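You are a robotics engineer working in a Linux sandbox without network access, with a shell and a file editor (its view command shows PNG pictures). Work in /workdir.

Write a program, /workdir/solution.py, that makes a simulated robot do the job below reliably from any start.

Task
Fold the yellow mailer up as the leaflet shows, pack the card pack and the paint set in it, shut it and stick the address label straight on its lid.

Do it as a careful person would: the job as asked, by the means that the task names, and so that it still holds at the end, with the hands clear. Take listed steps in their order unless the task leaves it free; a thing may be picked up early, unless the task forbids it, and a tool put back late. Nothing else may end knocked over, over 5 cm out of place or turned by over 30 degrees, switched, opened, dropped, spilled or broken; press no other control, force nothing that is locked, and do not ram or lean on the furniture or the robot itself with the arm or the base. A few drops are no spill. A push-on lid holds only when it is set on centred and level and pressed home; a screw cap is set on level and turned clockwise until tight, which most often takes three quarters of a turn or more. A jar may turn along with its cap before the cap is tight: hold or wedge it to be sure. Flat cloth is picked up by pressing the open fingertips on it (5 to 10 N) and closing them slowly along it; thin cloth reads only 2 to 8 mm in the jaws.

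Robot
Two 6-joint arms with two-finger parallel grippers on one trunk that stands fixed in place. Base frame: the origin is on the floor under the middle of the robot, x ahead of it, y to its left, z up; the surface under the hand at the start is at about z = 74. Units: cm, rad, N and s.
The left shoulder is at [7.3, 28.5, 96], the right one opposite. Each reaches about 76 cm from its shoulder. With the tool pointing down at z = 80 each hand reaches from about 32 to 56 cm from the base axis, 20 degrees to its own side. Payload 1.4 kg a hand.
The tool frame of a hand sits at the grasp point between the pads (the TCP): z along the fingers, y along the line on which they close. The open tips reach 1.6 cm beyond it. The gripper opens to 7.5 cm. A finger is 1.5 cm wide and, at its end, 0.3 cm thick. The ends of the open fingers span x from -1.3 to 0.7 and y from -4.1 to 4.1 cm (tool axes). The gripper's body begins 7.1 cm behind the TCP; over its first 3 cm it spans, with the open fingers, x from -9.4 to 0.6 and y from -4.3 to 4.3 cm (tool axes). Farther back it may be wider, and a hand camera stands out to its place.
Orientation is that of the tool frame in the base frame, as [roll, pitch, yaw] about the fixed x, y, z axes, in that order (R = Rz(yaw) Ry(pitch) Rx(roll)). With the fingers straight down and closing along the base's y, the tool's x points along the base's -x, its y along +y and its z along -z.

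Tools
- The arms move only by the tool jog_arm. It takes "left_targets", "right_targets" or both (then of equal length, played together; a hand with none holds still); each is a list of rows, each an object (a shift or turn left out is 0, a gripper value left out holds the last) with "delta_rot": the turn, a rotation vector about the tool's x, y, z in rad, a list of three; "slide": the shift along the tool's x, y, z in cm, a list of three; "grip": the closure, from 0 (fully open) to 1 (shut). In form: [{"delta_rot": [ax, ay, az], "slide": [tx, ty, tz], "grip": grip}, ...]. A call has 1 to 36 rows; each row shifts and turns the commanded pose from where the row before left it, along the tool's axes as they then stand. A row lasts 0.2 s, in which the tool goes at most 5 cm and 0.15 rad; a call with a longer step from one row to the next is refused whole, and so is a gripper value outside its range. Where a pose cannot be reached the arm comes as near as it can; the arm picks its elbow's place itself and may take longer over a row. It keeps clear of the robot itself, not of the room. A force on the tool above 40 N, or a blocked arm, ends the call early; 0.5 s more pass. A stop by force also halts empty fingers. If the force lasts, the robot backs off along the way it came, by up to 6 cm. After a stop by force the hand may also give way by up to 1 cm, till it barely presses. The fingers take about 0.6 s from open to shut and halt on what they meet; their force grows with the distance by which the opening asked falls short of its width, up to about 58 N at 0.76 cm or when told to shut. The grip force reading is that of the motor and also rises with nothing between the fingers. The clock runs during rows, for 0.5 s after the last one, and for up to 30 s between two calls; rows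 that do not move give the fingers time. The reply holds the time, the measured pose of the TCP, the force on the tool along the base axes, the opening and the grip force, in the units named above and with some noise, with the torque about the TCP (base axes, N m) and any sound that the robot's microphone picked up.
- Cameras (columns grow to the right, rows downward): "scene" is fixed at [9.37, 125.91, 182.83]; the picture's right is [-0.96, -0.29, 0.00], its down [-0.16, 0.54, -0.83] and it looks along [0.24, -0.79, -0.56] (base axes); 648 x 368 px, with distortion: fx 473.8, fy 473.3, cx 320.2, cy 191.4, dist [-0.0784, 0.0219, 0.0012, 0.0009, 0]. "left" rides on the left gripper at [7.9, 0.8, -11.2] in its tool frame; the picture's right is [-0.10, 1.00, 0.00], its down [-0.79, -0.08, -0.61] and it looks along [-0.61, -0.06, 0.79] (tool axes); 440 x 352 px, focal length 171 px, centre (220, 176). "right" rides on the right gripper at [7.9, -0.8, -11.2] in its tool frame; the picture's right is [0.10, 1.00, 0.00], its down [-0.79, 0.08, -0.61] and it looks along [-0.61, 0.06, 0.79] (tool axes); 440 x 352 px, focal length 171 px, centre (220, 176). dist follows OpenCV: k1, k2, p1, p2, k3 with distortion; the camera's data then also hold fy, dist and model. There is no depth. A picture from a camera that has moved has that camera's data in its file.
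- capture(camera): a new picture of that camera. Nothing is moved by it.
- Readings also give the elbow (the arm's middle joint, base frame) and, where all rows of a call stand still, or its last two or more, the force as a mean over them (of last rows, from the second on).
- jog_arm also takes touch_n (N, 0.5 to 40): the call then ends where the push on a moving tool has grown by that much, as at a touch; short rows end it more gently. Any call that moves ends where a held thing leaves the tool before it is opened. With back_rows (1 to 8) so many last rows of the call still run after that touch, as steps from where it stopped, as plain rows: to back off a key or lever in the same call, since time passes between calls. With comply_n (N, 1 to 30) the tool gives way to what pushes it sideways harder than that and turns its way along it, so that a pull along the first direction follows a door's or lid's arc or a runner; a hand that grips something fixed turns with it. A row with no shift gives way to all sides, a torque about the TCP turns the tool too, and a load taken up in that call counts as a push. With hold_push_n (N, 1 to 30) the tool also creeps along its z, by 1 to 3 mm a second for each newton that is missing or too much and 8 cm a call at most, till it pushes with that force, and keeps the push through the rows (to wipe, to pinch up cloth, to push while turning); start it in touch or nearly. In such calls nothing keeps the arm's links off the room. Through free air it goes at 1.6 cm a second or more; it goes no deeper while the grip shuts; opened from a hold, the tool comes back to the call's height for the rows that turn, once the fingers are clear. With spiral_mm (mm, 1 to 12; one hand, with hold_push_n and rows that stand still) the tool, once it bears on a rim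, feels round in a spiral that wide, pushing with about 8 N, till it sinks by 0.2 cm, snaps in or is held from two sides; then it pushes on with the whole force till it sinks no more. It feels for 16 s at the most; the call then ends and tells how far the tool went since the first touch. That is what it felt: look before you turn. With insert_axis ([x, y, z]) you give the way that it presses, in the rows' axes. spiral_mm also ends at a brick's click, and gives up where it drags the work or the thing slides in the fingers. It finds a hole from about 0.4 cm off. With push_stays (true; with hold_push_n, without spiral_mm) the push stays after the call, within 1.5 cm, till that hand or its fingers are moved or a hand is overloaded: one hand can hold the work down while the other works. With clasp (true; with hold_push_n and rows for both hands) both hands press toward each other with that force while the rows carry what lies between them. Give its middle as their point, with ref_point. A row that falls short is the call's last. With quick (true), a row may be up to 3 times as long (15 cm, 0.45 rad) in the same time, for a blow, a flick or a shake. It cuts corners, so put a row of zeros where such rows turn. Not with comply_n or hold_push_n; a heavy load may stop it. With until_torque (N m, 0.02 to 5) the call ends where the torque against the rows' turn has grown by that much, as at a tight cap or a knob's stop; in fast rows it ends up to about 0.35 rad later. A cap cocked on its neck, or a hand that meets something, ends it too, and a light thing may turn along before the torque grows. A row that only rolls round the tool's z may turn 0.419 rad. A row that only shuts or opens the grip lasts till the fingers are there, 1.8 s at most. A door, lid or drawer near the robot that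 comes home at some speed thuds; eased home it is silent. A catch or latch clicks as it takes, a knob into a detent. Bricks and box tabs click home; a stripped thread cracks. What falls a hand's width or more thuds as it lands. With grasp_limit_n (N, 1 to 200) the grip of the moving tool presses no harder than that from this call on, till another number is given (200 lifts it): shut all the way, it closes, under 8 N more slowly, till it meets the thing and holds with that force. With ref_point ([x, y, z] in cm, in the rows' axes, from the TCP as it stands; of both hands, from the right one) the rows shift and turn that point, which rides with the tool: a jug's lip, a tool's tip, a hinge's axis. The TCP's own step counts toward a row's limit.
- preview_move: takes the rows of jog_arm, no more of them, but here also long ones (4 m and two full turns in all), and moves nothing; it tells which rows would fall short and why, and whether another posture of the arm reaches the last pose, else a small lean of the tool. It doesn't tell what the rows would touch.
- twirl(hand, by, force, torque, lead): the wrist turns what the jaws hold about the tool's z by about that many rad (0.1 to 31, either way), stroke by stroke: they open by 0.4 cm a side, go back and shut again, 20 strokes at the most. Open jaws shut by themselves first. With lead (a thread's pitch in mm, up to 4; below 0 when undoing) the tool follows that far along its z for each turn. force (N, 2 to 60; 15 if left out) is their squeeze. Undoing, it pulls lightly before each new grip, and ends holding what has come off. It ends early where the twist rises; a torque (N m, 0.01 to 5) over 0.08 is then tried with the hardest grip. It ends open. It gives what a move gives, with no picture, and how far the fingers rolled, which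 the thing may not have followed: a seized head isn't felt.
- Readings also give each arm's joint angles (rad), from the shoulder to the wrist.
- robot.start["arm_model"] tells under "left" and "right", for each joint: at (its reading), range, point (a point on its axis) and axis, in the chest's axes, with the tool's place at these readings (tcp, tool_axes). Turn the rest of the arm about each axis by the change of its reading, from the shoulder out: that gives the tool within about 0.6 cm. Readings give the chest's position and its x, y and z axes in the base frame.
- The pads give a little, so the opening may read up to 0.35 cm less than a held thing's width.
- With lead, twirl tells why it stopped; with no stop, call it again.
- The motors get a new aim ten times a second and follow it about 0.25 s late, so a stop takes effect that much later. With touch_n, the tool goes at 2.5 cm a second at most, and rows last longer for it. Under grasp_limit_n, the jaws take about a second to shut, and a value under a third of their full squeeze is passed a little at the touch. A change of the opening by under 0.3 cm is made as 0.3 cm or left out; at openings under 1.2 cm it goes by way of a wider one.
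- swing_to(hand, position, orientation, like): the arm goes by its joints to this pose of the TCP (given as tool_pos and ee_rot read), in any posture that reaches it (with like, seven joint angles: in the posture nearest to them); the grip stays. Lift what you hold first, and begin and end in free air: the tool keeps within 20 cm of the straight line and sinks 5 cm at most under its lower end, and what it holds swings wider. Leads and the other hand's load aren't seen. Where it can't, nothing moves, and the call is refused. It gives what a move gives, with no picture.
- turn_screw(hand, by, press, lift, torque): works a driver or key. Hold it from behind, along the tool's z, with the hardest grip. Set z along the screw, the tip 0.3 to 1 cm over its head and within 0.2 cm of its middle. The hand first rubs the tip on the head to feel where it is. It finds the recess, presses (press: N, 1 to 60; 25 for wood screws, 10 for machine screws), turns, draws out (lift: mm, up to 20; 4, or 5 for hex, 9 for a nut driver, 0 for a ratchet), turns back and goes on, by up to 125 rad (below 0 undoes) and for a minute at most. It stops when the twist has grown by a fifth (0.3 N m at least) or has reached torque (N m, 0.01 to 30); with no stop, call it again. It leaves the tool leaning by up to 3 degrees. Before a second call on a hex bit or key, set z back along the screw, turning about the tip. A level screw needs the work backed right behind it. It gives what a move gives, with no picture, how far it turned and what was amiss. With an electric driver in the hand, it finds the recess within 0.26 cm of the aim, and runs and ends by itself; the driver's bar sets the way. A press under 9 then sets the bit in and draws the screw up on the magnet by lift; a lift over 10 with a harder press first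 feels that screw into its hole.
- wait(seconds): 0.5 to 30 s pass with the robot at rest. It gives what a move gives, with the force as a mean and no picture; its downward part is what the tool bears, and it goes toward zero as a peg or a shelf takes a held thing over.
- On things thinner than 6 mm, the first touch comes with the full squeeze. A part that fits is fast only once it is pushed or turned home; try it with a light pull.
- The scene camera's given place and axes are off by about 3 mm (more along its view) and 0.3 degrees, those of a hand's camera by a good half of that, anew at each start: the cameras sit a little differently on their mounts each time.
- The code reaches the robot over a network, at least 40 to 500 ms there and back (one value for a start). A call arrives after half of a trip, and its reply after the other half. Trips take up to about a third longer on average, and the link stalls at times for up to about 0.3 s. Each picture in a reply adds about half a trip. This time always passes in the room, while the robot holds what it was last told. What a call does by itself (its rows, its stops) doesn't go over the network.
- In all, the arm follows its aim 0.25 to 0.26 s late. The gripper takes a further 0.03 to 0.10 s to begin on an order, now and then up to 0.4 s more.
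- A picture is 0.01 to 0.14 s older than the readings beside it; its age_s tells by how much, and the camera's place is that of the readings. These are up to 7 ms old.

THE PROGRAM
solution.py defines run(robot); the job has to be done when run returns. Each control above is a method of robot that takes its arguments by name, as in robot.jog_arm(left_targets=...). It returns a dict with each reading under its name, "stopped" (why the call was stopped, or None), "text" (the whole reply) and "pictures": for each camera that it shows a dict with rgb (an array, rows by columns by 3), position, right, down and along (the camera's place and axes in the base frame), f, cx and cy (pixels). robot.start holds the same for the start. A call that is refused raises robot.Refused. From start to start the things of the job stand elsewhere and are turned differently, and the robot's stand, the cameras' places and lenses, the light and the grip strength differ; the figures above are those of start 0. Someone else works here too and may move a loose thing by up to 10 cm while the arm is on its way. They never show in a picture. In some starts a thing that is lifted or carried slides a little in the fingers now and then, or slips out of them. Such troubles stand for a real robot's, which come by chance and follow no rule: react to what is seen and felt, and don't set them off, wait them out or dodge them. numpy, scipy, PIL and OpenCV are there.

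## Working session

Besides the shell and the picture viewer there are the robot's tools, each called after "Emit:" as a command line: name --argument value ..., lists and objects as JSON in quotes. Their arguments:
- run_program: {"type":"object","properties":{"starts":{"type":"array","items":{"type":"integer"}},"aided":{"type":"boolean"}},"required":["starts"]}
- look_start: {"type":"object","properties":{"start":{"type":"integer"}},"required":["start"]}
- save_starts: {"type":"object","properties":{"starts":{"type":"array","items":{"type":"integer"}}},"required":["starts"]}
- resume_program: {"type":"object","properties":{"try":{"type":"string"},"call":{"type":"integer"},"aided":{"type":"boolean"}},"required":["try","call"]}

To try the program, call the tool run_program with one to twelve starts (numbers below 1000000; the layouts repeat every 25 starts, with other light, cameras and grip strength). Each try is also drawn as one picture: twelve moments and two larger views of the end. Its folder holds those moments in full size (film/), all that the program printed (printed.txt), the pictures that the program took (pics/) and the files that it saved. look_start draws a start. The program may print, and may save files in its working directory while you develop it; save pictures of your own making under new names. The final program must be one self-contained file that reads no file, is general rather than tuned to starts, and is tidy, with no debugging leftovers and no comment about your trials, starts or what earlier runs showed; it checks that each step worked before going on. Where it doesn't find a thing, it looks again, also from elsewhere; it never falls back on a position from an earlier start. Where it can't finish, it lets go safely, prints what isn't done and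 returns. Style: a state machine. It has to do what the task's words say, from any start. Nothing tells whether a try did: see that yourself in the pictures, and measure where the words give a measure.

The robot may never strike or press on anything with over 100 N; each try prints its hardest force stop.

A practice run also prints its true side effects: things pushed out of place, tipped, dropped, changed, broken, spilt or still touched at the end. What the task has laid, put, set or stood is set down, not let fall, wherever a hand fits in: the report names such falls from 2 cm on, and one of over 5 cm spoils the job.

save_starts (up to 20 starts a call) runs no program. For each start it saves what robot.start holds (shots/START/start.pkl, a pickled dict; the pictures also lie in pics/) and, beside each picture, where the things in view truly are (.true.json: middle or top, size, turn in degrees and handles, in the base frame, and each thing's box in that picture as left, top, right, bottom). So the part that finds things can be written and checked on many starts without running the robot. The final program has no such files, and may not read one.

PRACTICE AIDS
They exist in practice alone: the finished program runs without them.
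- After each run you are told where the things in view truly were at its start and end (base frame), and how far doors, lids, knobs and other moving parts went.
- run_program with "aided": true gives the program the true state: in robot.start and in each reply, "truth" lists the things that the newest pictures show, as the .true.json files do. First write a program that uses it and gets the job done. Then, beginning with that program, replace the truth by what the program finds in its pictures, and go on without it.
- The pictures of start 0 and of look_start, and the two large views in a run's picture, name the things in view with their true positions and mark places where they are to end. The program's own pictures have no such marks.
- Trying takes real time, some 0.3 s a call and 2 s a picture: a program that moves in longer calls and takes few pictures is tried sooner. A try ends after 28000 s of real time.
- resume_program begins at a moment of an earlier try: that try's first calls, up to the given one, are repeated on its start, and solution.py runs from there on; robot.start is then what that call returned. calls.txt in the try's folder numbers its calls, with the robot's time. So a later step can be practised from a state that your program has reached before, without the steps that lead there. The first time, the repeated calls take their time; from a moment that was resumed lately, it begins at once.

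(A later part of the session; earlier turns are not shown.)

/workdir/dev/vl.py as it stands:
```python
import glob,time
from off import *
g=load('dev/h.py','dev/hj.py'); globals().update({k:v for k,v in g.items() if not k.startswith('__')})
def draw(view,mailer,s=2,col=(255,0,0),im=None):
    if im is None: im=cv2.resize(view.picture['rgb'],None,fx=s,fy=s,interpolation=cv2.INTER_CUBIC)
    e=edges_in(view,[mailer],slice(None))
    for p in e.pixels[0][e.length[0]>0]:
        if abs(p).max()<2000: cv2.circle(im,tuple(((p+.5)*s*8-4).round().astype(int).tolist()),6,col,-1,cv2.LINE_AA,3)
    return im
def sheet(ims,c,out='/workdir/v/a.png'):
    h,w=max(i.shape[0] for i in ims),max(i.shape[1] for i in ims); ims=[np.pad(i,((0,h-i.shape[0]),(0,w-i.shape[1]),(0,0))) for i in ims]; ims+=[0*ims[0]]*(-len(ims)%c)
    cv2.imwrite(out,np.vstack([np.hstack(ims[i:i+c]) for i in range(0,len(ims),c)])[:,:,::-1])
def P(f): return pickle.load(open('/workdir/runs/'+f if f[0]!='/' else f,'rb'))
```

View /workdir/v/a.png

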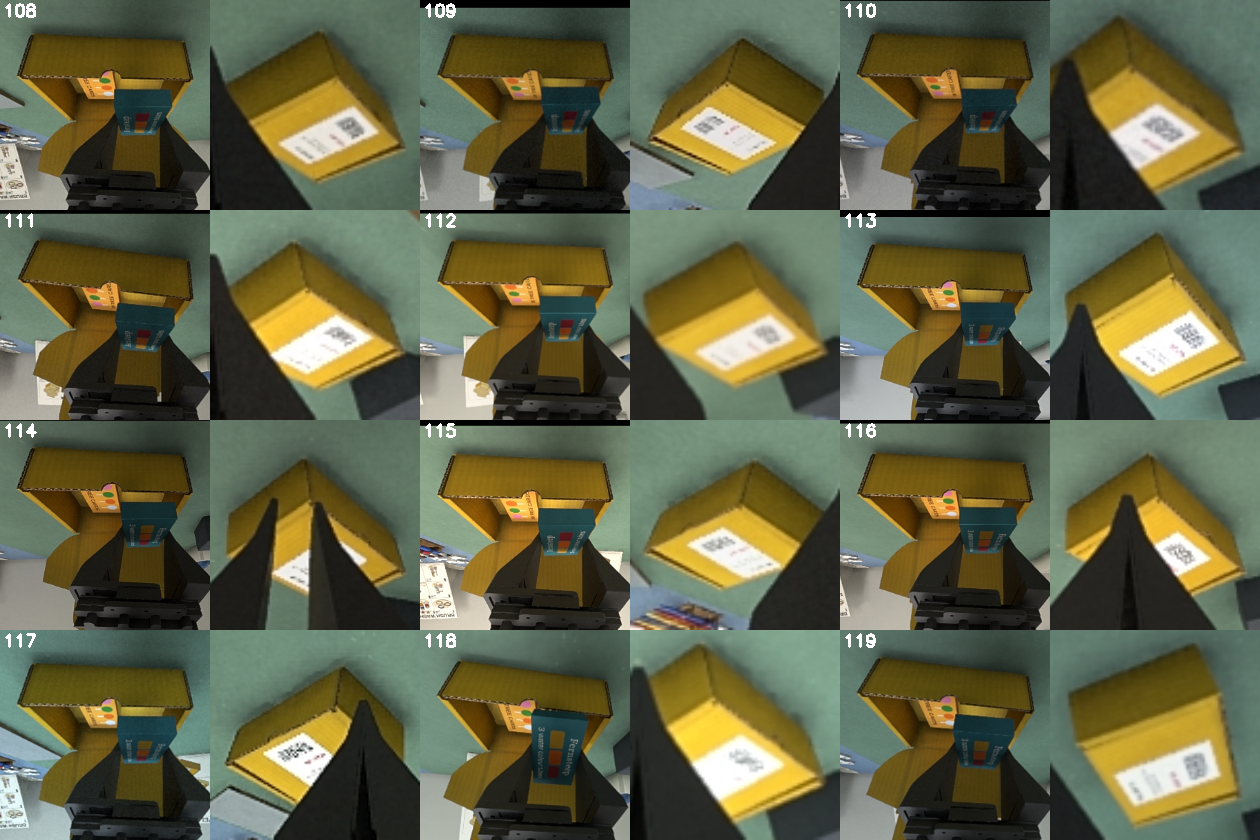

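```bash
cd /workdir/runs; ls 078_start109/pics | grep png | sort -n | awk -F_ '$1>520 && $1<690' | tr '\n' ' '; echo; ls 078_start113/pics | grep png | sort -n | head -80 | tr '\n' ' '; cat ../dev/sl.py | head -30; cat ../dev/h.py | head -150
```

```text
523_left.png 524_right.png 528_left.png 529_right.png 534_left.png 535_right.png 545_left.png 546_right.png 548_left.png 549_right.png 584_left.png 585_right.png 588_right.png 590_left.png 591_right.png 593_left.png 594_right.png 597_left.png 598_right.png 600_left.png 601_right.png 603_left.png 604_right.png 606_left.png 607_right.png 609_left.png 610_right.png 620_left.png 621_right.png 623_right.png 625_left.png 626_right.png 637_left.png 638_right.png 647_left.png 648_right.png 650_right.png 652_left.png 653_right.png 661_left.png 662_right.png 669_left.png 670_right.png 673_left.png 675_left.png 676_right.png 680_left.png 681_right.png 688_left.png 689_right.png 
000_left.png 000_right.png 000_scene.png 004_left.png 005_right.png 006_scene.png 007_left.png 008_right.png 011_left.png 014_left.png 017_left.png 021_right.png 023_right.png 026_right.png 028_left.png 029_right.png 032_right.png 035_right.png 038_right.png 041_right.png 044_right.png 047_right.png 050_right.png 052_right.png 055_right.png 058_right.png 060_left.png 061_right.png 062_scene.png 063_left.png 064_right.png 066_left.png 069_left.png 071_left.png 075_right.png 077_right.png 080_right.png 083_left.png 084_right.png 086_right.png 089_right.png 091_right.png 094_right.png 096_right.png 098_right.png 101_right.png 103_right.png 106_right.png 109_left.png 112_left.png 114_left.png 116_left.png 119_left.png 121_left.png 123_left.png 127_right.png 130_right.png 132_right.png 134_right.png 137_right.png 139_right.png 141_right.png 144_left.png 145_right.png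 148_left.png 149_right.png 161_left.png 162_right.png 165_left.png 166_right.png 180_left.png 181_right.png 183_left.png 184_right.png 195_left.png 196_right.png 198_left.png 199_right.png 210_left.png 211_right.png from vl import *
ims=[]
for f in sys.argv[1:]:
    run,n=f.split(':'); d=P('%s/look_%04d.pkl'%(run,int(n)))
    for pic,cam in zip(d['pics'],d['cams']):
        v=View(pic,cam); im=draw(v,Mailer(*d["true"]),1.5,(0,0,255)); ims.append(draw(v,Mailer(*d["got"]),1.5,(255,0,0),im))
sheet(ims,2)


# ======================= dev harness
import builtins, os, pickle, sys, types
np.set_printoptions(precision=2, suppress=True, linewidth=170)
OFFLINE='/runs/' not in os.getcwd()
START=0 if OFFLINE else int(os.getcwd().split('start')[-1]); VAR=START//25
def print(*a,**k):
    if OFFLINE: return builtins.print(*a,**k)
    with open('out.txt','a') as f: builtins.print(*a,file=f,**k)
TN={'front wall':'front','back wall':'back','lid':'lid','tuck flap':'tuck'}
for _s,_w in((1,'right'),(-1,'left')):
    for _a,_b in(('front ear','front ear'),('back ear','back ear'),('lid wing','wing'),('outer wall','outer'),('wall top','rim'),('inner wall','inner')): TN[_w+' '+_a]=(_b,_s)
def short(n): return n[:2] if isinstance(n,str) else 'LR'[n[1]>0]+''.join(w[0] for w in n[0].split())
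def show_angles(A): return ' '.join('%s=%.0f'%(short(n),v) for n,v in A.items() if abs(v)>1.4)
class Spy:
    "counts calls, keeps the newest truth, logs"
    def __init__(s,robot,n=0):
        s.robot=robot; s.n=n; s.start=robot.start; s.Refused=robot.Refused; s.truth={}; s.job=None; s.fresh={}; s.time=0; s.note(robot.start)
    def note(s,r):
        s.last=r; s.time=r.get('time',s.time); s.fresh={t['name']:t for t in r.get('truth',[])}; s.truth.update(s.fresh); s.stamp={**s.__dict__.get('stamp',{}),**dict.fromkeys(s.fresh,s.n)}
    def __getattr__(s,name):
        f=getattr(s.robot,name)
        def g(**k):
            r=f(**k); s.n+=1; s.note(r)
            for l in r['text'].split('\n'):
                if any(w in l for w in ('lick','sound','thud','heard')): print('  SOUND #%d'%s.n,l[:100])
            return r
        return g
    def angles(s,fresh=False): return {TN[n[14:]]:t['now'] for n,t in (s.fresh if fresh else s.truth).items() if 'now' in t and n[14:] in TN}
    def mailer(s):
        t=s.truth['yellow mailer']; m=Mailer(flat_pose(*t['centre'][:2],t['yaw']),s.angles())
        P=[(TN[n[14:]],u['centre']) for n,u in s.fresh.items() if 'now' in u]
        if len(P)>3 and t['tilt']<2:
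            c=lambda n:np.r_[(PANELS[n][3].min(0)+PANELS[n][3].max(0))/2,.15]
            L=np.array([apply(inv(m.place)@m.frames[NAMES.index(n)],c(n)) for n,_ in P])[:,:2]; W=np.array([p for _,p in P])[:,:2]
            L=L-L.mean(0); W=W-W.mean(0); yaw=np.degrees(np.arctan2((L[:,0]*W[:,1]-L[:,1]*W[:,0]).sum(),(L*W).sum()))
            m=m.but({'place':flat_pose(*t['centre'][:2],t['yaw']+np.clip(wrap(yaw-t['yaw']),-.5,.5))})
        return m
_play=Arms.play
VERBOSE=True; OBS=True
def _logged(self,paths,**o):
    stop=_play(self,paths,**o); sp=self.robot; r=sp.last
    if VERBOSE or stop:
        B=self.mailer.place; out='#%d %.0fs'%(sp.n,sp.time)
        for h in paths:
            M=h.pose; W=paths[h][-1].pose
            out+=' %s %s miss %s %.1f° F %s o%.2f'%(h.name[0],apply(inv(B)@M,(0,0,TIP)).round(1),(B[:3,:3].T@(apply(M,(0,0,TIP))-apply(W,(0,0,TIP)))).round(2),np.degrees(distance(M,W)[1]),(B[:3,:3].T@r[h.name+'_wrist_force']).round(),h.opening)
            d=distance(h.commanded,h.read)
            if d[0]>3: out+=' lag%.1f/%.2f'%d
        extra=[l for l in r['text'].split('\n') if not l.startswith(('left','right','chest','time','truth','stopped')) or 'short' in l]
        A=sp.angles(True); old=getattr(self,'_shown',{}); ch={n:v for n,v in A.items() if abs(v-old.get(n,0))>1.5}; self._shown={**old,**ch}
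        out+=' '+' '.join('%s=%.0f'%(short(n),v) for n,v in ch.items())
        t=sp.fresh.get('yellow mailer')
        if t:
            D=inv(B)@getattr(self,'G',np.eye(4))@flat_pose(*t['centre'][:2],t['yaw'],t['centre'][2]-.15)
            if np.linalg.norm(D[:3,3])>.35 or abs(yaw_of(D))>1.5 or t['tilt']>1: out+=' |box %.1f %.1f %.1f %.0f° t%.0f'%(*D[:3,3],yaw_of(D),t['tilt'])
        print(' '.join(out.split()).replace(' miss ',' m').replace('. ',' ').replace('.]',']').replace('[ ','['),(stop or '')[:75])
    return stop
Arms.play=_logged
def _register():
    m=types.ModuleType('sol'); sys.modules['sol']=m
    for k,v in list(globals().items()):
        if isinstance(v,type) and v.__module__ in(__name__,'sol'): v.__module__='sol'; setattr(m,k,v)
def checkpoint(job,tag=''):
    if OFFLINE: return
    _register(); sp=job.robot; keep=job.views; job.robot=None; job.views=job.views[-2:]
    pickle.dump((job,sp.truth,tag),open('ck_%d.pkl'%sp.n,'wb')); job.robot=sp; job.views=keep
    print('== CK %d %s t=%.0f'%(sp.n,tag,sp.time),show_angles(sp.angles()))
def restore(robot,run,n):
    _register(); job,tr,tag=pickle.load(open('/workdir/runs/%s/ck_%d.pkl'%(run,n),'rb')); job.robot=Spy(robot,n); job.robot.truth={**tr,**job.robot.truth}; return job,tag
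def next_variant():
    "successive runs take successive entries of dev/queue"
    q=open('/workdir/dev/queue').read().split(); open('/workdir/dev/queue','w').write(' '.join(q[1:])); print('VARIANT',q[0]); return q[0]

_wait=Arms.wait
def _lw(self,seconds):
    _wait(self,seconds); r=self.robot.last
    if not OFFLINE and (r['stopped'] or 'measured' in r['text'] or 'back' in r['text'].split('truth')[0]): print(' WAITSTOP #%d'%self.robot.n,r['stopped'],'|',' '.join(l for l in r['text'].split('\n') if not l.startswith(('left','right','chest','time','truth')))[:200])
Arms.wait=_lw
_jaws=Arms.jaws
def _lj(self,hand,o,**k):
    _jaws(self,hand,o,**k); sp=self.robot; r=sp.last
    if OFFLINE: return
    A=sp.angles(True); old=getattr(self,'_shown',{}); ch={n:v for n,v in A.items() if abs(v-old.get(n,0))>1.5}; self._shown={**old,**ch}
    s_=-hand.side; o_,m_,i_=(A.get((n,s_),np.nan) for n in('outer','rim','inner')); tab=' tab %.2f %.2f '%(9.32+6.12*cosd(o_)+.67*cosd(o_+m_)+6.19*cosd(o_+m_+i_),.15+6.12*sind(o_)+.67*sind(o_+m_)+6.19*sind(o_+m_+i_)-.15*abs(cosd(o_+m_+i_)))
    print(tab+'#%d jaws %.2f>%.2f grip %.0f Fz %.0f'%(sp.n,o,hand.opening,r[hand.name+'_finger_force'],r[hand.name+'_wrist_force'][2]),' '.join('%s=%.0f'%(short(n),v) for n,v in ch.items()),(r['stopped'] or '')[:70])
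Arms.jaws=_lj
```

```bash
cd /workdir; cat > dev/pp.py <<'EOF'
import sys,glob,cv2,numpy as np
ims=[]
for a in sys.argv[2:]:
    p=glob.glob('/workdir/runs/%s/pics/%03d_*.png'%(sys.argv[1],int(a)))[0]; im=cv2.resize(cv2.imread(p),(440,352)); cv2.putText(im,p.split('/')[-1][:-4],(3,18),0,0.6,(0,0,255),2); ims.append(im)
while len(ims)%3: ims.append(np.zeros_like(ims[0]))
cv2.imwrite('/workdir/v/a.png',np.vstack([np.hstack(ims[i:i+3]) for i in range(0,len(ims),3)]))
EOF
python3 dev/pp.py 078_start109 585 588 591 594 598 601 604 607 610; cp v/a.png v/b.png; python3 dev/pp.py 078_start113 21 26 32 35 38 41 86 103 106
```

```text
(no output)
```

View /workdir/v/b.png

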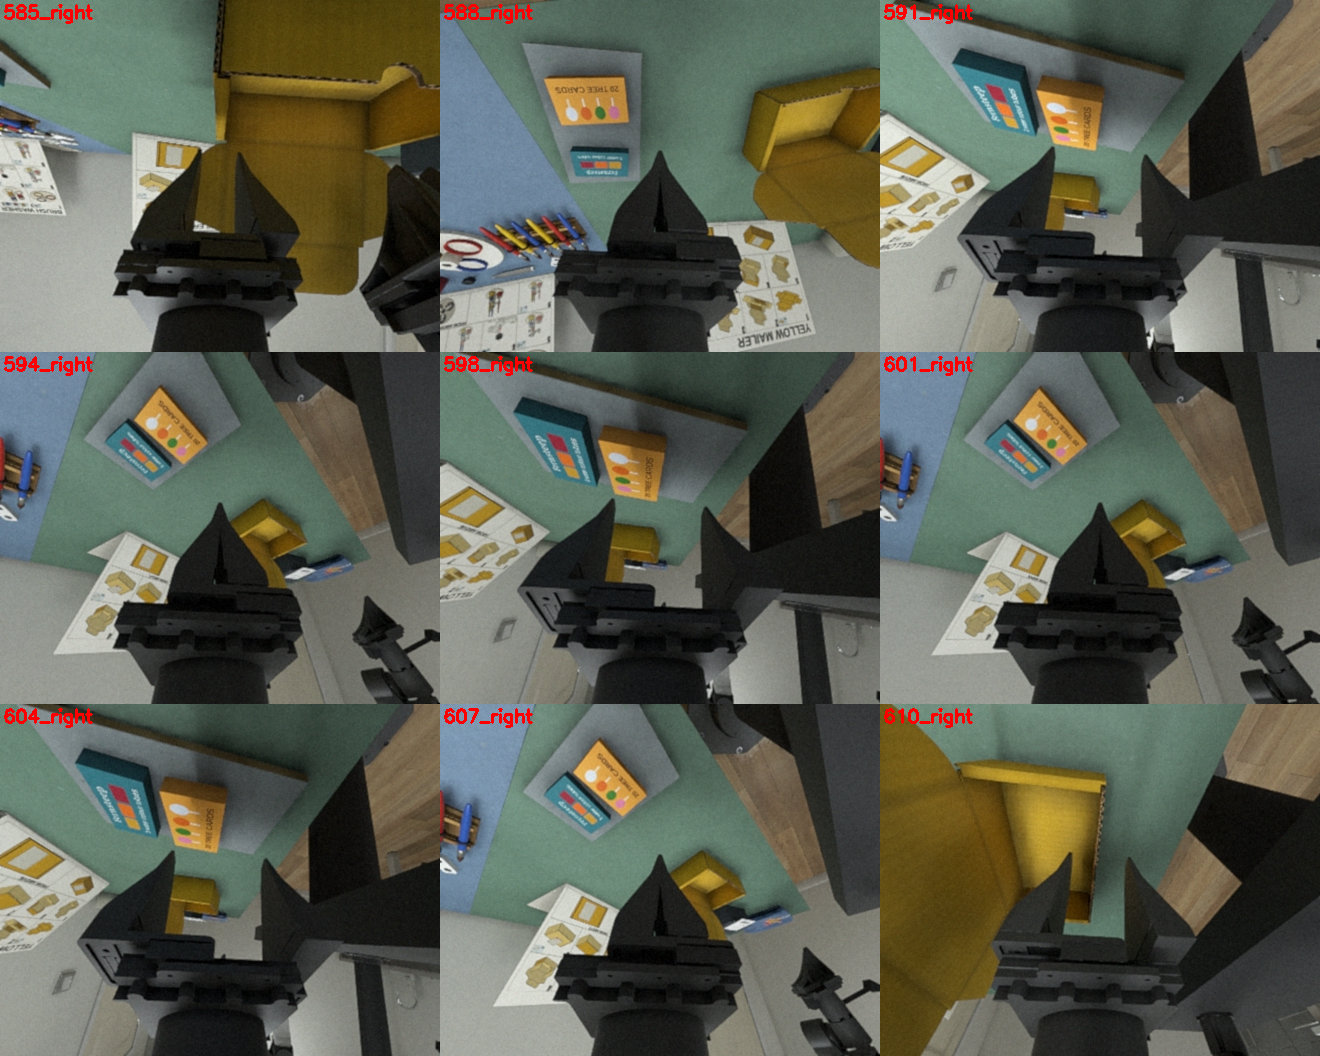

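View /workdir/v/a.png

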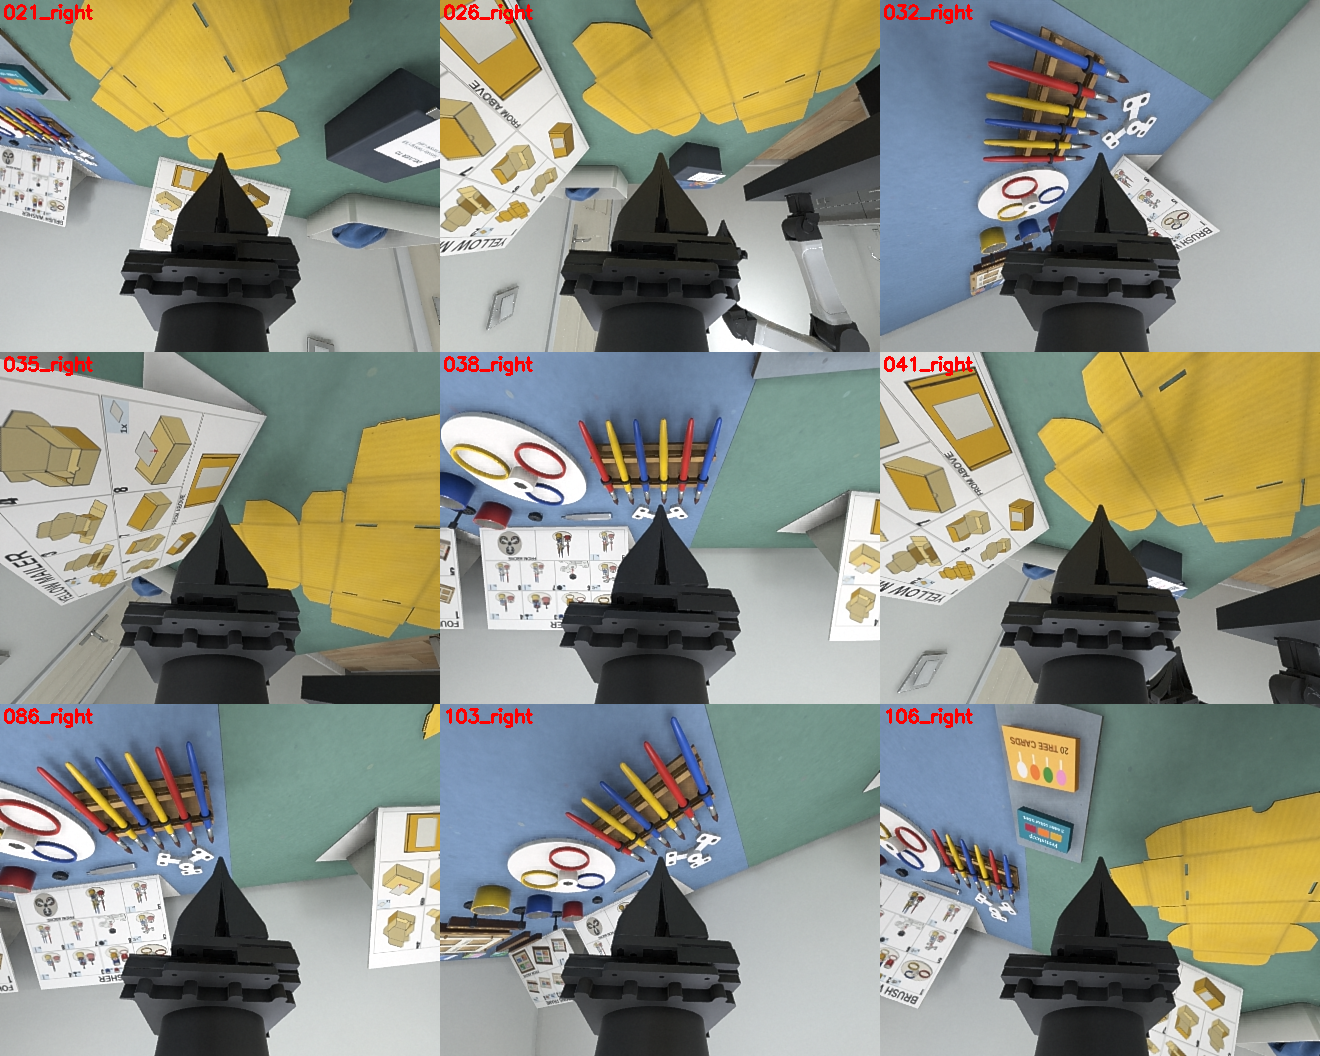

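```bash
cd /workdir/runs; ls 078_start116/pics | grep png | sort -n | awk -F_ '$1>540 && $1<690' | tr '\n' ' ' | sed 's/.png//g'; echo; grep -n -i -E "stop|force" 078_start112/calls.txt | head; ls 078_start112/pics | grep png | sort -n | awk -F_ '$1>60 && $1<240' | tr '\n' ' '| sed 's/.png//g'; echo;  ls 078_start113/pics | grep png | sort -n | awk -F_ '$1>200 && $1<400' | tr '\n' ' '| sed 's/.png//g'; grep -h "force on the tool" 07[0-7]_*/out.txt | cut -c1-220 | head -20
```

```text
598_left 599_right 602_right 604_left 605_right 616_left 617_right 619_right 621_left 622_right 631_left 632_right 640_left 641_right 643_left 644_right 655_left 656_right 664_left 665_right 668_left 669_right 673_left 674_right 682_left 683_right 685_left 686_right 
061_right 064_right 067_right 069_left 070_right 073_left 074_right 084_left 085_right 099_left 100_right 103_left 104_right 116_left 117_right 123_left 124_right 136_left 137_right 141_left 142_right 153_left 154_right 156_left 157_right 169_left 170_right 173_left 174_right 185_left 186_right 188_left 189_right 203_left 204_right 206_left 207_right 219_left 220_right 223_left 224_right 235_left 236_right 
210_left 211_right 213_left 214_right 225_left 226_right 228_left 229_right 240_left 241_right 243_left 244_right 254_left 255_right 257_right 261_left 262_right 273_left 274_right 278_left 279_right 289_left 291_right 293_left 294_right 302_left 303_right 305_left 306_right 317_left 318_right 320_right 322_left 323_right 332_left 333_right 335_left 336_right 350_left 351_right 354_left 355_right 366_left 367_right 370_left 371_right 375_left 376_right 381_left 382_right 384_left 386_left 387_right 391_left 392_right 395_left 396_right #236 403s l [-5.7 2.1 0.9] m[-0.17 -0.14 0.47] 0.6° F [-0 1 0] o0.00 stopped in row 3 (left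 hand): the force on the tool passed its limit at 40 
Could not stand the front wall up: stopped in row 3 (left hand): the force on the tool passed its limit at 40 N (the readings are from after the stop); the commanded pose is now the measured one.
#65 164s r [18.8 1.6 2.2] m[1.75 -0.35 -0.16] 18.8° F [-1 1 0] o6.26 Ri=2 stopped in row 11 (right hand): the force on the tool passed its limit at 4
#220 429s r [19.4 -2.8 3.2] m[0.45 -0.76 3 ] 3.1° F [-1 -0 4] o7.47 stopped in row 5 (right hand): the force on the tool passed its limit at 42
Could not crease the right inner wall: stopped in row 5 (right hand): the force on the tool passed its limit at 42 N (the readings are from after the stop); the commanded pose is now the measured one.
#233 449s r [18.8 -2.2 3.2] m[-0.17 -0.16 3.03] 1.5° F [-0 0 5] o7.49 stopped in row 5 (right hand): the force on the tool passed its limit at 41
Could not crease the right inner wall: stopped in row 5 (right hand): the force on the tool passed its limit at 41 N (the readings are from after the stop); the commanded pose is now the measured one.
#246 470s r [18.9 -2.1 3.2] m[-0.02 -0.13 2.98] 2.2° F [-1 1 5] o7.47 stopped in row 5 (right hand): the force on the tool passed its limit at 40
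Could not crease the right inner wall: stopped in row 5 (right hand): the force on the tool passed its limit at 40 N (the readings are from after the stop); the commanded pose is now the measured one.
#259 491s r [18.8 -2.3 3.3] m[-0.12 -0.27 3.05] 1.3° F [-0 0 5] o7.49 stopped in row 5 (right hand): the force on the tool passed its limit at 43
Could not crease the right inner wall: stopped in row 5 (right hand): the force on the tool passed its limit at 43 N (the readings are from after the stop); the commanded pose is now the measured one.
#272 511s r [18.8 -2.4 3.3] m[-0.18 -0.39 3.04] 1.3° F [-1 0 5] o7.49 stopped in row 5 (right hand): the force on the tool passed its limit at 41
Could not crease the right inner wall: stopped in row 5 (right hand): the force on the tool passed its limit at 41 N (the readings are from after the stop); the commanded pose is now the measured one.
#225 402s l [-20.6 -2.4 2.3] m[-0.21 -0.4 0.91] 0.6° F [0 1 -0] o4.50 stopped in row 3 (left hand): the force on the tool passed its limit at 40 
Could not crease the left inner wall: stopped in row 3 (left hand): the force on the tool passed its limit at 40 N (the readings are from after the stop); the commanded pose is now the measured one.
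#235 427s r [2.7 2.4 0.6] m[-0.32 0.21 0.21] 0.7° F [0 0 0] o0.00 stopped in row 5 (right hand): the force on the tool passed its limit at 40
Could not stand the front wall up: stopped in row 5 (right hand): the force on the tool passed its limit at 40 N (the readings are from after the stop); the commanded pose is now the measured one.
#100 200s l [-3.7 -9 2.5] m[0.79 -2.31 0.61] 4.2° F [1 -0 2] o4.52 fr=4 |box 0.4 -0.1 0.0 1° t0 stopped in row 14 (left hand): the force on the tool passed its limit at 40
#412 785s l [-2.8 -0.8 0.8] m[0.2 0.24 0.43] 0.8° F [-1 0 0] o0.00 stopped in row 5 (left hand): the force on the tool passed its limit at 40 
Could not fold the first ears in: stopped in row 5 (left hand): the force on the tool passed its limit at 40 N (the readings are from after the stop); the commanded pose is now the measured one.
```

```bash
cd /workdir; python3 dev/pp.py 078_start116 602 605 617 619 622 632; cp v/a.png v/b.png; python3 dev/pp.py 078_start112 100 104 117 124 137 142; sed -n '95,125p' runs/078_start112/calls.txt | tr '\n' ';'
```

```text
95 196.6 s capture;96 196.7 s capture;97 199.0 s jog_arm;98 200.5 s jog_arm;99 205.7 s jog_arm;100 210.9 s jog_arm;101 210.9 s capture;102 211.1 s capture;103 212.5 s jog_arm;104 213.3 s jog_arm;105 214.9 s jog_arm;106 216.1 s jog_arm;107 217.9 s jog_arm;108 218.9 s wait;109 224.3 s jog_arm;110 225.5 s jog_arm;111 227.1 s jog_arm;112 228.5 s jog_arm;113 228.5 s capture;114 228.6 s capture;115 232.7 s jog_arm;116 236.7 s jog_arm;117 236.8 s capture;118 236.9 s capture;119 238.4 s jog_arm;120 239.8 s jog_arm;121 240.8 s jog_arm;122 242.4 s jog_arm;123 243.4 s wait;124 246.4 s jog_arm;125 249.8 s jog_arm;
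```

View /workdir/v/b.png

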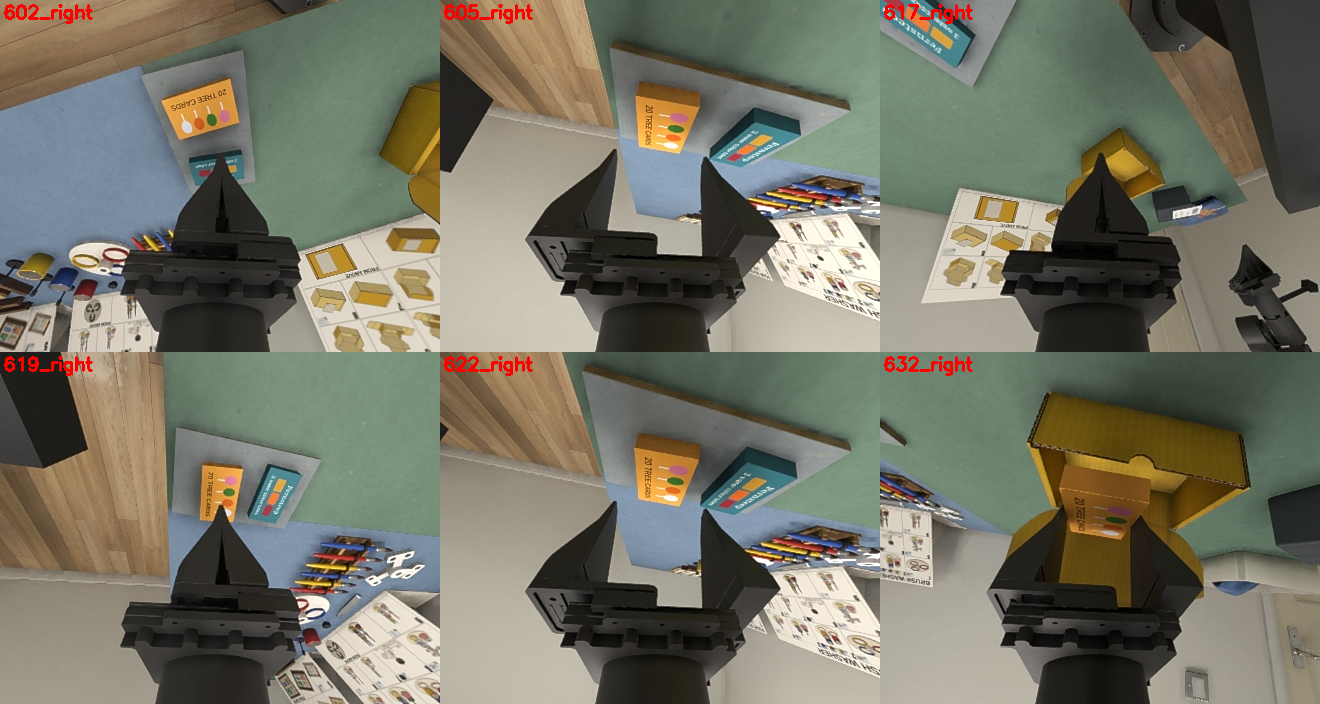

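View /workdir/v/a.png

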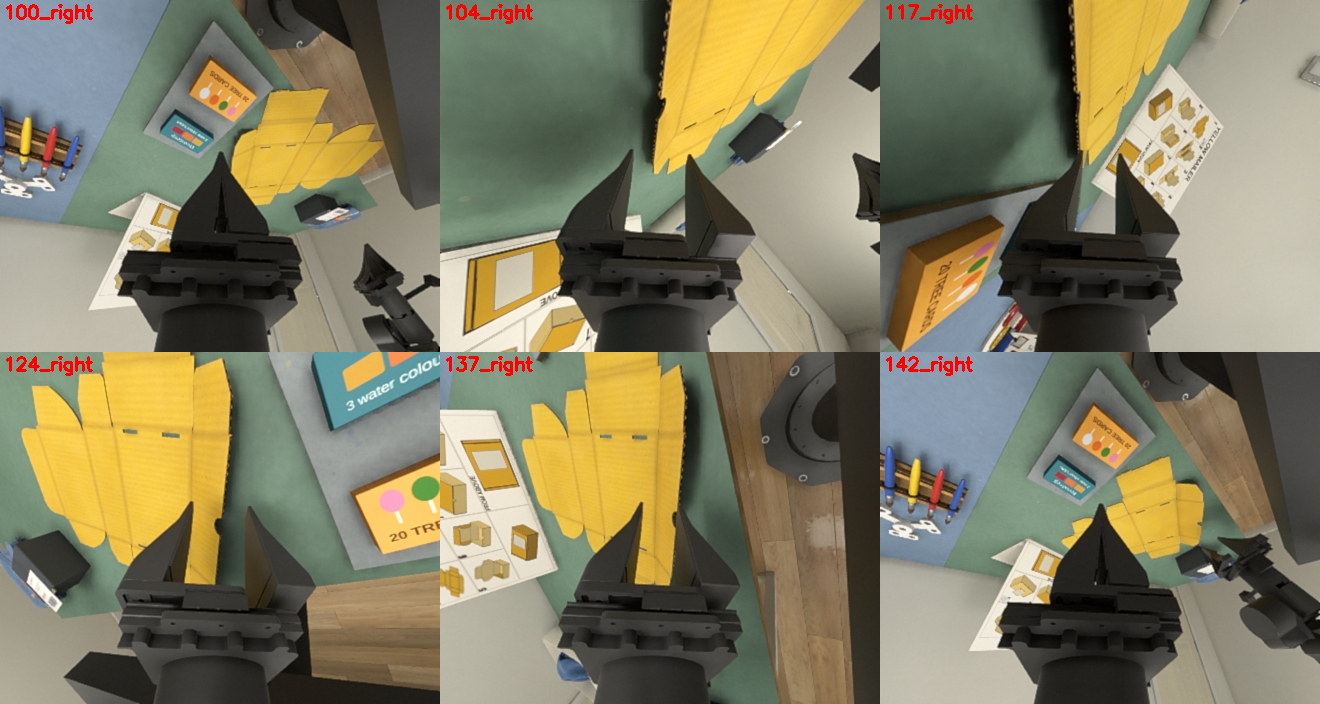

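```bash
cd /workdir; grep -h "Could not" runs/07[3-7]_*/out.txt | cut -c1-110 | sort | uniq -c | sort -rn | head -50; cat dev/hj.py | head -120
```

```text
     28 Could not fold the left wing: the mailer does not look as it should.
     12 Could not fold the right wing: the mailer does not look as it should.
     10 Could not make room to finish: the mailer does not look as it should.
      5 Could not raise the second side wall: the flap is not between the fingers.
      5 Could not make room to fold the first side: the mailer does not look as it should.
      4 Could not roll the second side wall over: the mailer does not look as it should.
      3 Could not crease the left inner wall: a flap does not come off the table.
      2 Could not shut the lid: the mailer does not look as it should.
      2 Could not roll the first side wall over: the tabs do not click.
      2 Could not roll the first side wall over: the mailer does not look as it should.
      2 Could not raise the back wall: no room to pinch a flap.
      2 Could not pack the card pack: the card pack is not where it was.
      2 Could not make room to fold the second side: the mailer has moved.
      2 Could not crease the right inner wall: the flap is not between the fingers.
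      1 Could not stick the label on: stopped in row 12 (left hand): the held thing left the tool; the commanded pose 
      1 Could not stick the label on: stopped in row 11 (left hand): the held thing left the tool; the commanded pose 
      1 Could not shut the lid: the lid does not stay shut.
      1 Could not raise the back wall: something has been moved.
      1 Could not press the label down: a pose was out of reach.
      1 Could not pack the paint set: the paint set is not where it was.
      1 Could not pack the paint set: a pose was out of reach.
      1 Could not pack the card pack: stopped in row 2 (right hand): the held thing left the tool; the commanded pose 
      1 Could not make room to fold the first side: the label is not to be seen.
      1 Could not make room to crease: stopped in row 2 (right hand): the force on the tool passed its limit at 40 N (
      1 Could not make room to crease: stopped in row 2 (left hand): the held thing left the tool; the commanded pose 
      1 Could not make room to crease: a flap does not come off the table.
      1 Could not fold the second ears in: the mailer does not look as it should.
      1 Could not fold the right wing: the mailer has moved.
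      1 Could not fold the right wing: stopped in row 9 (left hand): the force on the tool passed its limit at 40 N (t
      1 Could not fold the right wing: a flap does not stay up.
      1 Could not fold the left wing: no room to sweep a flap round.
      1 Could not crease the right inner wall: something has been moved.
      1 Could not crease the right inner wall: a flap does not come off the table.
      1 Could not crease the right back ear: something has been moved.
      1 Could not crease the left inner wall: the flap is not between the fingers.
      1 Could not crease the left inner wall: stopped in row 3 (left hand): the force on the tool passed its limit at 
      1 Could not crease the left back ear: the flap is not between the fingers.
      1 Could not calibrate the arms: the label is not to be seen.

import time
TRUE_NAME={'card pack':'card pack','paint set':'paint set','label':'address label'}
def true_thing(T,n): t=T[TRUE_NAME[n]]; return flat_pose(*t['centre'][:2],t['yaw'],t['centre'][2]-SIZES[n][2]/2)
def pl(M): return '%.1f %.1f %.0f'%(M[0,3],M[1,3],yaw_of(M))
def dpl(A,B): D=inv(A)@B; return '%.2f %.2f %.1f°'%(D[0,3],D[1,3],yaw_of(D))
CAP=1700; ORACLE=False; RESUME={}; STOP_AT=None
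_look=Looker.interpret; _track=track; _fit=Looker.fit_arms; _notice=Looker.notice; _survey=Looker.survey
def _tr(views,mailer,former,spreads):
    cams=[v.camera for v in views]; r=_track(views,mailer,former,spreads); TRACKS.append((cams,mailer.place,dict(mailer.angles),spreads,(agreement(views,r[0]),r[1],dict(former.angles)))); return r
TRACKS=[]
def _lk(self,*beliefs):
    sp=self.robot; TRACKS.clear(); n0=sp.n-len(self.views)-(len(self.views)-2); t0=time.process_time()
    try: _look(self,*beliefs)
    except Trouble:
        if not ORACLE: raise
    finally:
        if TRACKS:
            fresh=[n for n,k in sp.stamp.items() if k>n0]; sp.fresh={n:sp.truth[n] for n in fresh}
            T=sp.mailer(); T=T.but({'place':self.G@T.place}); m=self.mailer; cams,P0,A0,spreads,r=TRACKS[0]; known=[TN[n[14:]] for n in fresh if n[14:] in TN]
            pickle.dump(dict(pics=[v.picture for v in self.views],cams=cams,dark=[v.dark>0 for v in self.views],clear=[v.clear>0 for v in self.views],prior=(P0,A0),spreads=spreads,true=(T.place,T.angles),known=known,tilt=sp.truth['yellow mailer']['tilt'],got=(m.place,m.angles),former=r[2],things=self.things,doubts=[v.doubt for v in self.views]),open('look_%04d.pkl'%sp.n,'wb'))
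            bad=' '.join('%s %.0f>%.0f(%.0f)'%(short(n),A0[n],m.angles[n],T.angles[n]) for n in known if abs(m.angles[n]-T.angles[n])>6 and n not in self.locked)+''.join(' ?%s%.0f'%(short(n),d) for n,d in zip(NAMES,self.doubts) if d>=9)
            print(' LOOK #%d %.0fs cpu%.1f fit %s off %s | %s | ERR %s'%(sp.n,sp.time,time.process_time()-t0,' '.join('%.2f'%t[-1][0] for t in TRACKS),dpl(T.place,m.place),show_angles({n:T.angles[n] for n in NAMES if n in known and n not in self.locked}),bad),'TILT %d'%sp.truth['yellow mailer']['tilt'] if sp.truth['yellow mailer']['tilt']>1 else '')
    if ORACLE: self.mailer=self.seen=Mailer(T.place,{**A0,**{n:T.angles[n] for n in known}}); self.doubts*=0
def _ft(self,shots,passes):
    sp=self.robot; t0=time.process_time()
    pickle.dump(dict(shots=[(s.hand.side,s.q,s.hand.mount,s.picture) for s in shots],errors={s:h.errors for s,h in self.hands.items()},place=self.mailer.place,true=sp.mailer().place,truth=sp.truth),open('cal_%04d.pkl'%sp.n,'wb'))
    r=_fit(self,shots,passes); T=sp.mailer().place; self.G=self.mailer.place@inv(T)
    print(' FIT #%d %.0fs cpu%.0f share %.2f true %s gauge %s'%(sp.n,sp.time,time.process_time()-t0,r,pl(T),dpl(T,self.mailer.place))); return r
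def _nt(self,name,expected=None):
    M,ok=_notice(self,name,expected); sp=self.robot
    if TRUE_NAME[name] in sp.truth:
        T=self.G@true_thing(sp.truth,name)
        pickle.dump(dict(pics=[v.picture for v in self.views[-3:]],cams=[v.camera for v in self.views[-3:]],name=name,true=T,mailer=(self.mailer.place,self.mailer.angles),expected=expected),open('thing_%04d_%s.pkl'%(sp.n,name[0]),'wb'))
        print(' NOTICE #%d'%sp.n,name,ok,'true',pl(T),'z%.1f'%T[2,3],'off',None if M is None else dpl(T,M)+' dz%.1f'%(M[2,3]-T[2,3]),'in box frame',dpl(self.G@sp.mailer().place,T))
    return M,ok
def _sv(self): _survey(self); print(' SURVEY edge',self.table_edge,'far',inv(self.obstacles['leaflet'][0])[0,3]-11)
if not OFFLINE: Looker.interpret=_lk; Looker.fit_arms=_ft; Looker.notice=_nt; Looker.survey=_sv; track=_tr
class Stop(Exception): pass
def _wrap(name,st):
    (action,*args),nxt,back=st
    def act(job,*a):
        if name==STOP_AT or not OFFLINE and job.robot.time>CAP: raise Stop
        if name not in getattr(job,'passed',()) or name.startswith('make'): checkpoint(job,name)
        action(job,*a); flush_efforts(); job.passed=getattr(job,'passed',set())|{name}
    return (act,*args),nxt,back
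STATES={n:_wrap(n,s) for n,s in STATES.items()}
_effort=Rehearsal.effort; EFFORTS=[]
def _ef(self,phase):
    IMAGINING.append(1); P=self.mailer.place
    try: e=_effort(self,phase)
    finally: IMAGINING.pop()
    EFFORTS.append('%.0f %.0f %.0f: %s'%(P[0,3],P[1,3],yaw_of(P),'%.1f'%e if e<999 else 'x%d'%(len(phase)-e//1000))); return e
Rehearsal.effort=_ef
_pm=Job.place_mailer; _slide=Folder.slide_path
def flush_efforts():
    if EFFORTS and not QUIET: print(' EFFORTS',' | '.join(EFFORTS))
    EFFORTS.clear()
def _sp(self,goal):
    flush_efforts(); r=_slide(self,goal)
    if not QUIET: print(' SLIDE',pl(self.mailer.place),'>',pl(goal),len(r))
    return r
Folder.slide_path=_sp
def prepare(job): pass
def run(robot):
    if START in RESUME and robot.start.get('time',1)>0: job,state=restore(robot,*RESUME[START])
    else: job,state=Job(Spy(robot)),next(iter(STATES)); job.G=np.eye(4)
    prepare(job)
    try: undone=work(job,state)
    except Stop: undone='stopped'
    except Exception:
        import traceback; undone='CRASH'; print(traceback.format_exc())
    print('END',undone,'t=%.0f'%job.robot.time); builtins.print('END',undone)

_choose=Folder.choose
QUIET=False; IMAGINING=[]
_imagine=Folder.imagine
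def _im(self,*a):
    IMAGINING.append(1)
    try: return _imagine(self,*a)
    finally: IMAGINING.pop()
Folder.imagine=_im
def eases(self,w,touching,partner):
    P=np.array([k[0] for k in w.keys]); o=self.other(w.hand); p=o.balls(None if o.busy else o.parking) if partner is None else partner
    return np.minimum(w.hand.room(P),self.clearance(w.hand,P,np.array([k[1] for k in w.keys]),np.array([k[2].frames for k in w.keys]),touching,p)),p
def _ch(self,ways,touching,what,partner=None):
    if QUIET or IMAGINING: return _choose(self,ways,touching,what,partner)
    try: w=_choose(self,ways,touching,what,partner)
    except Trouble:
        w=max(ways,key=lambda w:eases(self,w,touching,partner)[0].min()); e,p=eases(self,w,touching,partner); j=int(np.argmin(e)); print('  best',e.round(1),w.hand.name,desc(w.settings),why(self,w.hand,*w.keys[j],touching,p)); raise
    e,p=eases(self,w,touching,partner); j=int(np.argmin(e))
    print(' >',what,w.hand.name,desc(w.settings),'cost %.1f'%w.cost,'k%d'%j,why(self,w.hand,*w.keys[j],touching,p)); return w
def why(self,hand,M,o,m,touching,partner):
    q,mg=inverse(hand.side,M); q=q-hand.errors[:6]; r=np.minimum(q-LIMITS[:,0],LIMITS[:,1]-q); out=[(20*(r.min()-.06),'j%d'%(r.argmin()+1)),(2*mg-1.2,'reach')]
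    C=arm_balls(hand.side,M,o); F=FINGERS
    for n,ob in self.obstacles.items():
        g=outside(ob,C)-RADII
        if n in touching: g[:F]=99
        out.append((g.min(),'%s/%s'%(n,ball(g.argmin()))))
    g=panel_gaps(m.frames,C)-RADII; g[np.array([n in touching for n in NAMES])|('table' in touching)&(m.frames[:,2,2]>.995),:F]=99; a,b=np.unravel_index(g.argmin(),g.shape); out.append((g.min(),'%s/%s'%(short(NAMES[a]),ball(b))))
    out.append((own_gap(C),'own'))
    if partner is not None: out.append(((cdist(C,partner.reshape(-1,3))-RADII[:,None]-np.resize(RADII,partner.size//3)).min()-1,'other'))
    return ' '.join('%s:%.1f'%(n,v) for v,n in sorted(out)[:2])
def ball(i):
    F=2*len(FINGER)
    return 'finger%d'%(i%len(FINGER)) if i<F else 'body' if i<F+10 else 'cam' if i<F+14 else 'link%d'%(i-F-14)
def desc(s):
    if isinstance(s,np.ndarray) and s.shape==(4,4) and abs(s[2,2])>.5: return 'xy %.1f %.1f yaw %.0f tilt %.0f'%(s[0,3],s[1,3],yaw_of(s),np.degrees(np.arccos(abs(s[2,2]))))
    if isinstance(s,np.ndarray) and s.shape==(4,4): return 'at %.1f %.1f slant %.0f f%d'%(s[0,3],s[1,3],np.degrees(np.arctan2(-s[0,2],-s[1,2])),np.sign(np.cross(Z,s[:3,2])@s[:3,0]))
    if isinstance(s,np.ndarray) and s.shape==(3,3): return 'yaw %.0f tilt %.0f'%(yaw_of(s),np.degrees(np.arccos(abs(s[2,2]))))
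    if isinstance(s,np.ndarray) and s.shape==(3,): return '%.1f/%.1f'%tuple(s[:2])
    if isinstance(s,float): return '%.3g'%s
    if isinstance(s,dict): return ' '.join('%s=%.0f'%(short(n),v) for n,v in s.items() if n!='place')
    if isinstance(s,(tuple,list)): return '('+', '.join(desc(x) for x in s)+')'
    return str(s)
Folder.choose=_ch
_route=Arms.route
def _rt(self,hand,goal,opening):
    try: return _route(self,hand,goal,opening)
    except Trouble:
```

```bash
cd /workdir; cat dev/dry.py; cat dev/vl.py
```

```text
"dry run of the state machine on a layout, without pictures: dry.py [-v] starts..."
from off import *
import time,traceback
g=load('dev/h.py','dev/hj.py'); globals().update({k:v for k,v in g.items() if not k.startswith('__') and k!='print'})
V='-v' in sys.argv; g['VERBOSE']=False; g['QUIET']=not V
FAR=json.load(open('/workdir/dev/table.json'))
class Dry(Job):
    def look(s,thorough=False): s.seen=s.mailer
    def confirm(s,name): pass
    def expect(s,c,m): Job.expect(s,c or 'give way' in m,m)
    def notice(s,name,expected=None): return expected,True
    def seek(s,name,expected=None): s.note(name,expected if expected is not None else true_thing(s.T,name))
    def grip(s,hand,name,hold): Job.grip(s,hand,name,hold)
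    def seat(s,hand,side):
        s.move(hand,Target(s.over_wall(side,1.6,3.4),1.6))
    def pick(s,name,way): s.robot.robot.thing=SIZES[name][1]; Job.pick(s,name,way)
    def hand_over(s,hand,M=None): s.robot.robot.thing=None; Job.hand_over(s,hand,M)
    def drag(s,path):
        Job.drag(s,path); s.drags.append(pl(s.mailer.place)+''.join(' '+short(n) for n in HANDLES if s.angle(n)>10))
def one(st):
    T=truth(st); job=Dry(Spy(Fake(g,st))); job.drags=[]; job.T=T; t=T['yellow mailer']; job.mailer=Mailer(flat_pose(*t['centre'][:2],t['yaw']))
    for n in SIZES: job.things[n]=true_thing(T,n)
    g['free_table']=lambda v:FAR[str(st)]; job.survey(); job.park_both(); t0=time.time(); marks=[]
    def ck(job,tag):
        marks.append((tag,time.time()-t0,job.robot.time))
        if V: print('==',tag,'cpu %.0f t %.0f'%marks[-1][1:],pl(job.mailer.place),show_angles(job.mailer.angles))
    g['checkpoint']=ck; print('start',st,pl(job.mailer.place),FAR[str(st)])
    try: undone=work(job,'make room to crease')
    except Exception: print(traceback.format_exc()[-300:]); sys.exit()
    print('  drags',job.drags,'| undone',undone,'cpu %.0f sim %.0f'%(time.time()-t0,job.robot.time),flush=True)
if __name__=='__main__':
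  for a in sys.argv[1:]:
    if a!='-v': one(int(a))
import glob,time
from off import *
g=load('dev/h.py','dev/hj.py'); globals().update({k:v for k,v in g.items() if not k.startswith('__')})
def draw(view,mailer,s=2,col=(255,0,0),im=None):
    if im is None: im=cv2.resize(view.picture['rgb'],None,fx=s,fy=s,interpolation=cv2.INTER_CUBIC)
    e=edges_in(view,[mailer],slice(None))
    for p in e.pixels[0][e.length[0]>0]:
        if abs(p).max()<2000: cv2.circle(im,tuple(((p+.5)*s*8-4).round().astype(int).tolist()),6,col,-1,cv2.LINE_AA,3)
    return im
def sheet(ims,c,out='/workdir/v/a.png'):
    h,w=max(i.shape[0] for i in ims),max(i.shape[1] for i in ims); ims=[np.pad(i,((0,h-i.shape[0]),(0,w-i.shape[1]),(0,0))) for i in ims]; ims+=[0*ims[0]]*(-len(ims)%c)
    cv2.imwrite(out,np.vstack([np.hstack(ims[i:i+c]) for i in range(0,len(ims),c)])[:,:,::-1])
def P(f): return pickle.load(open('/workdir/runs/'+f if f[0]!='/' else f,'rb'))
```

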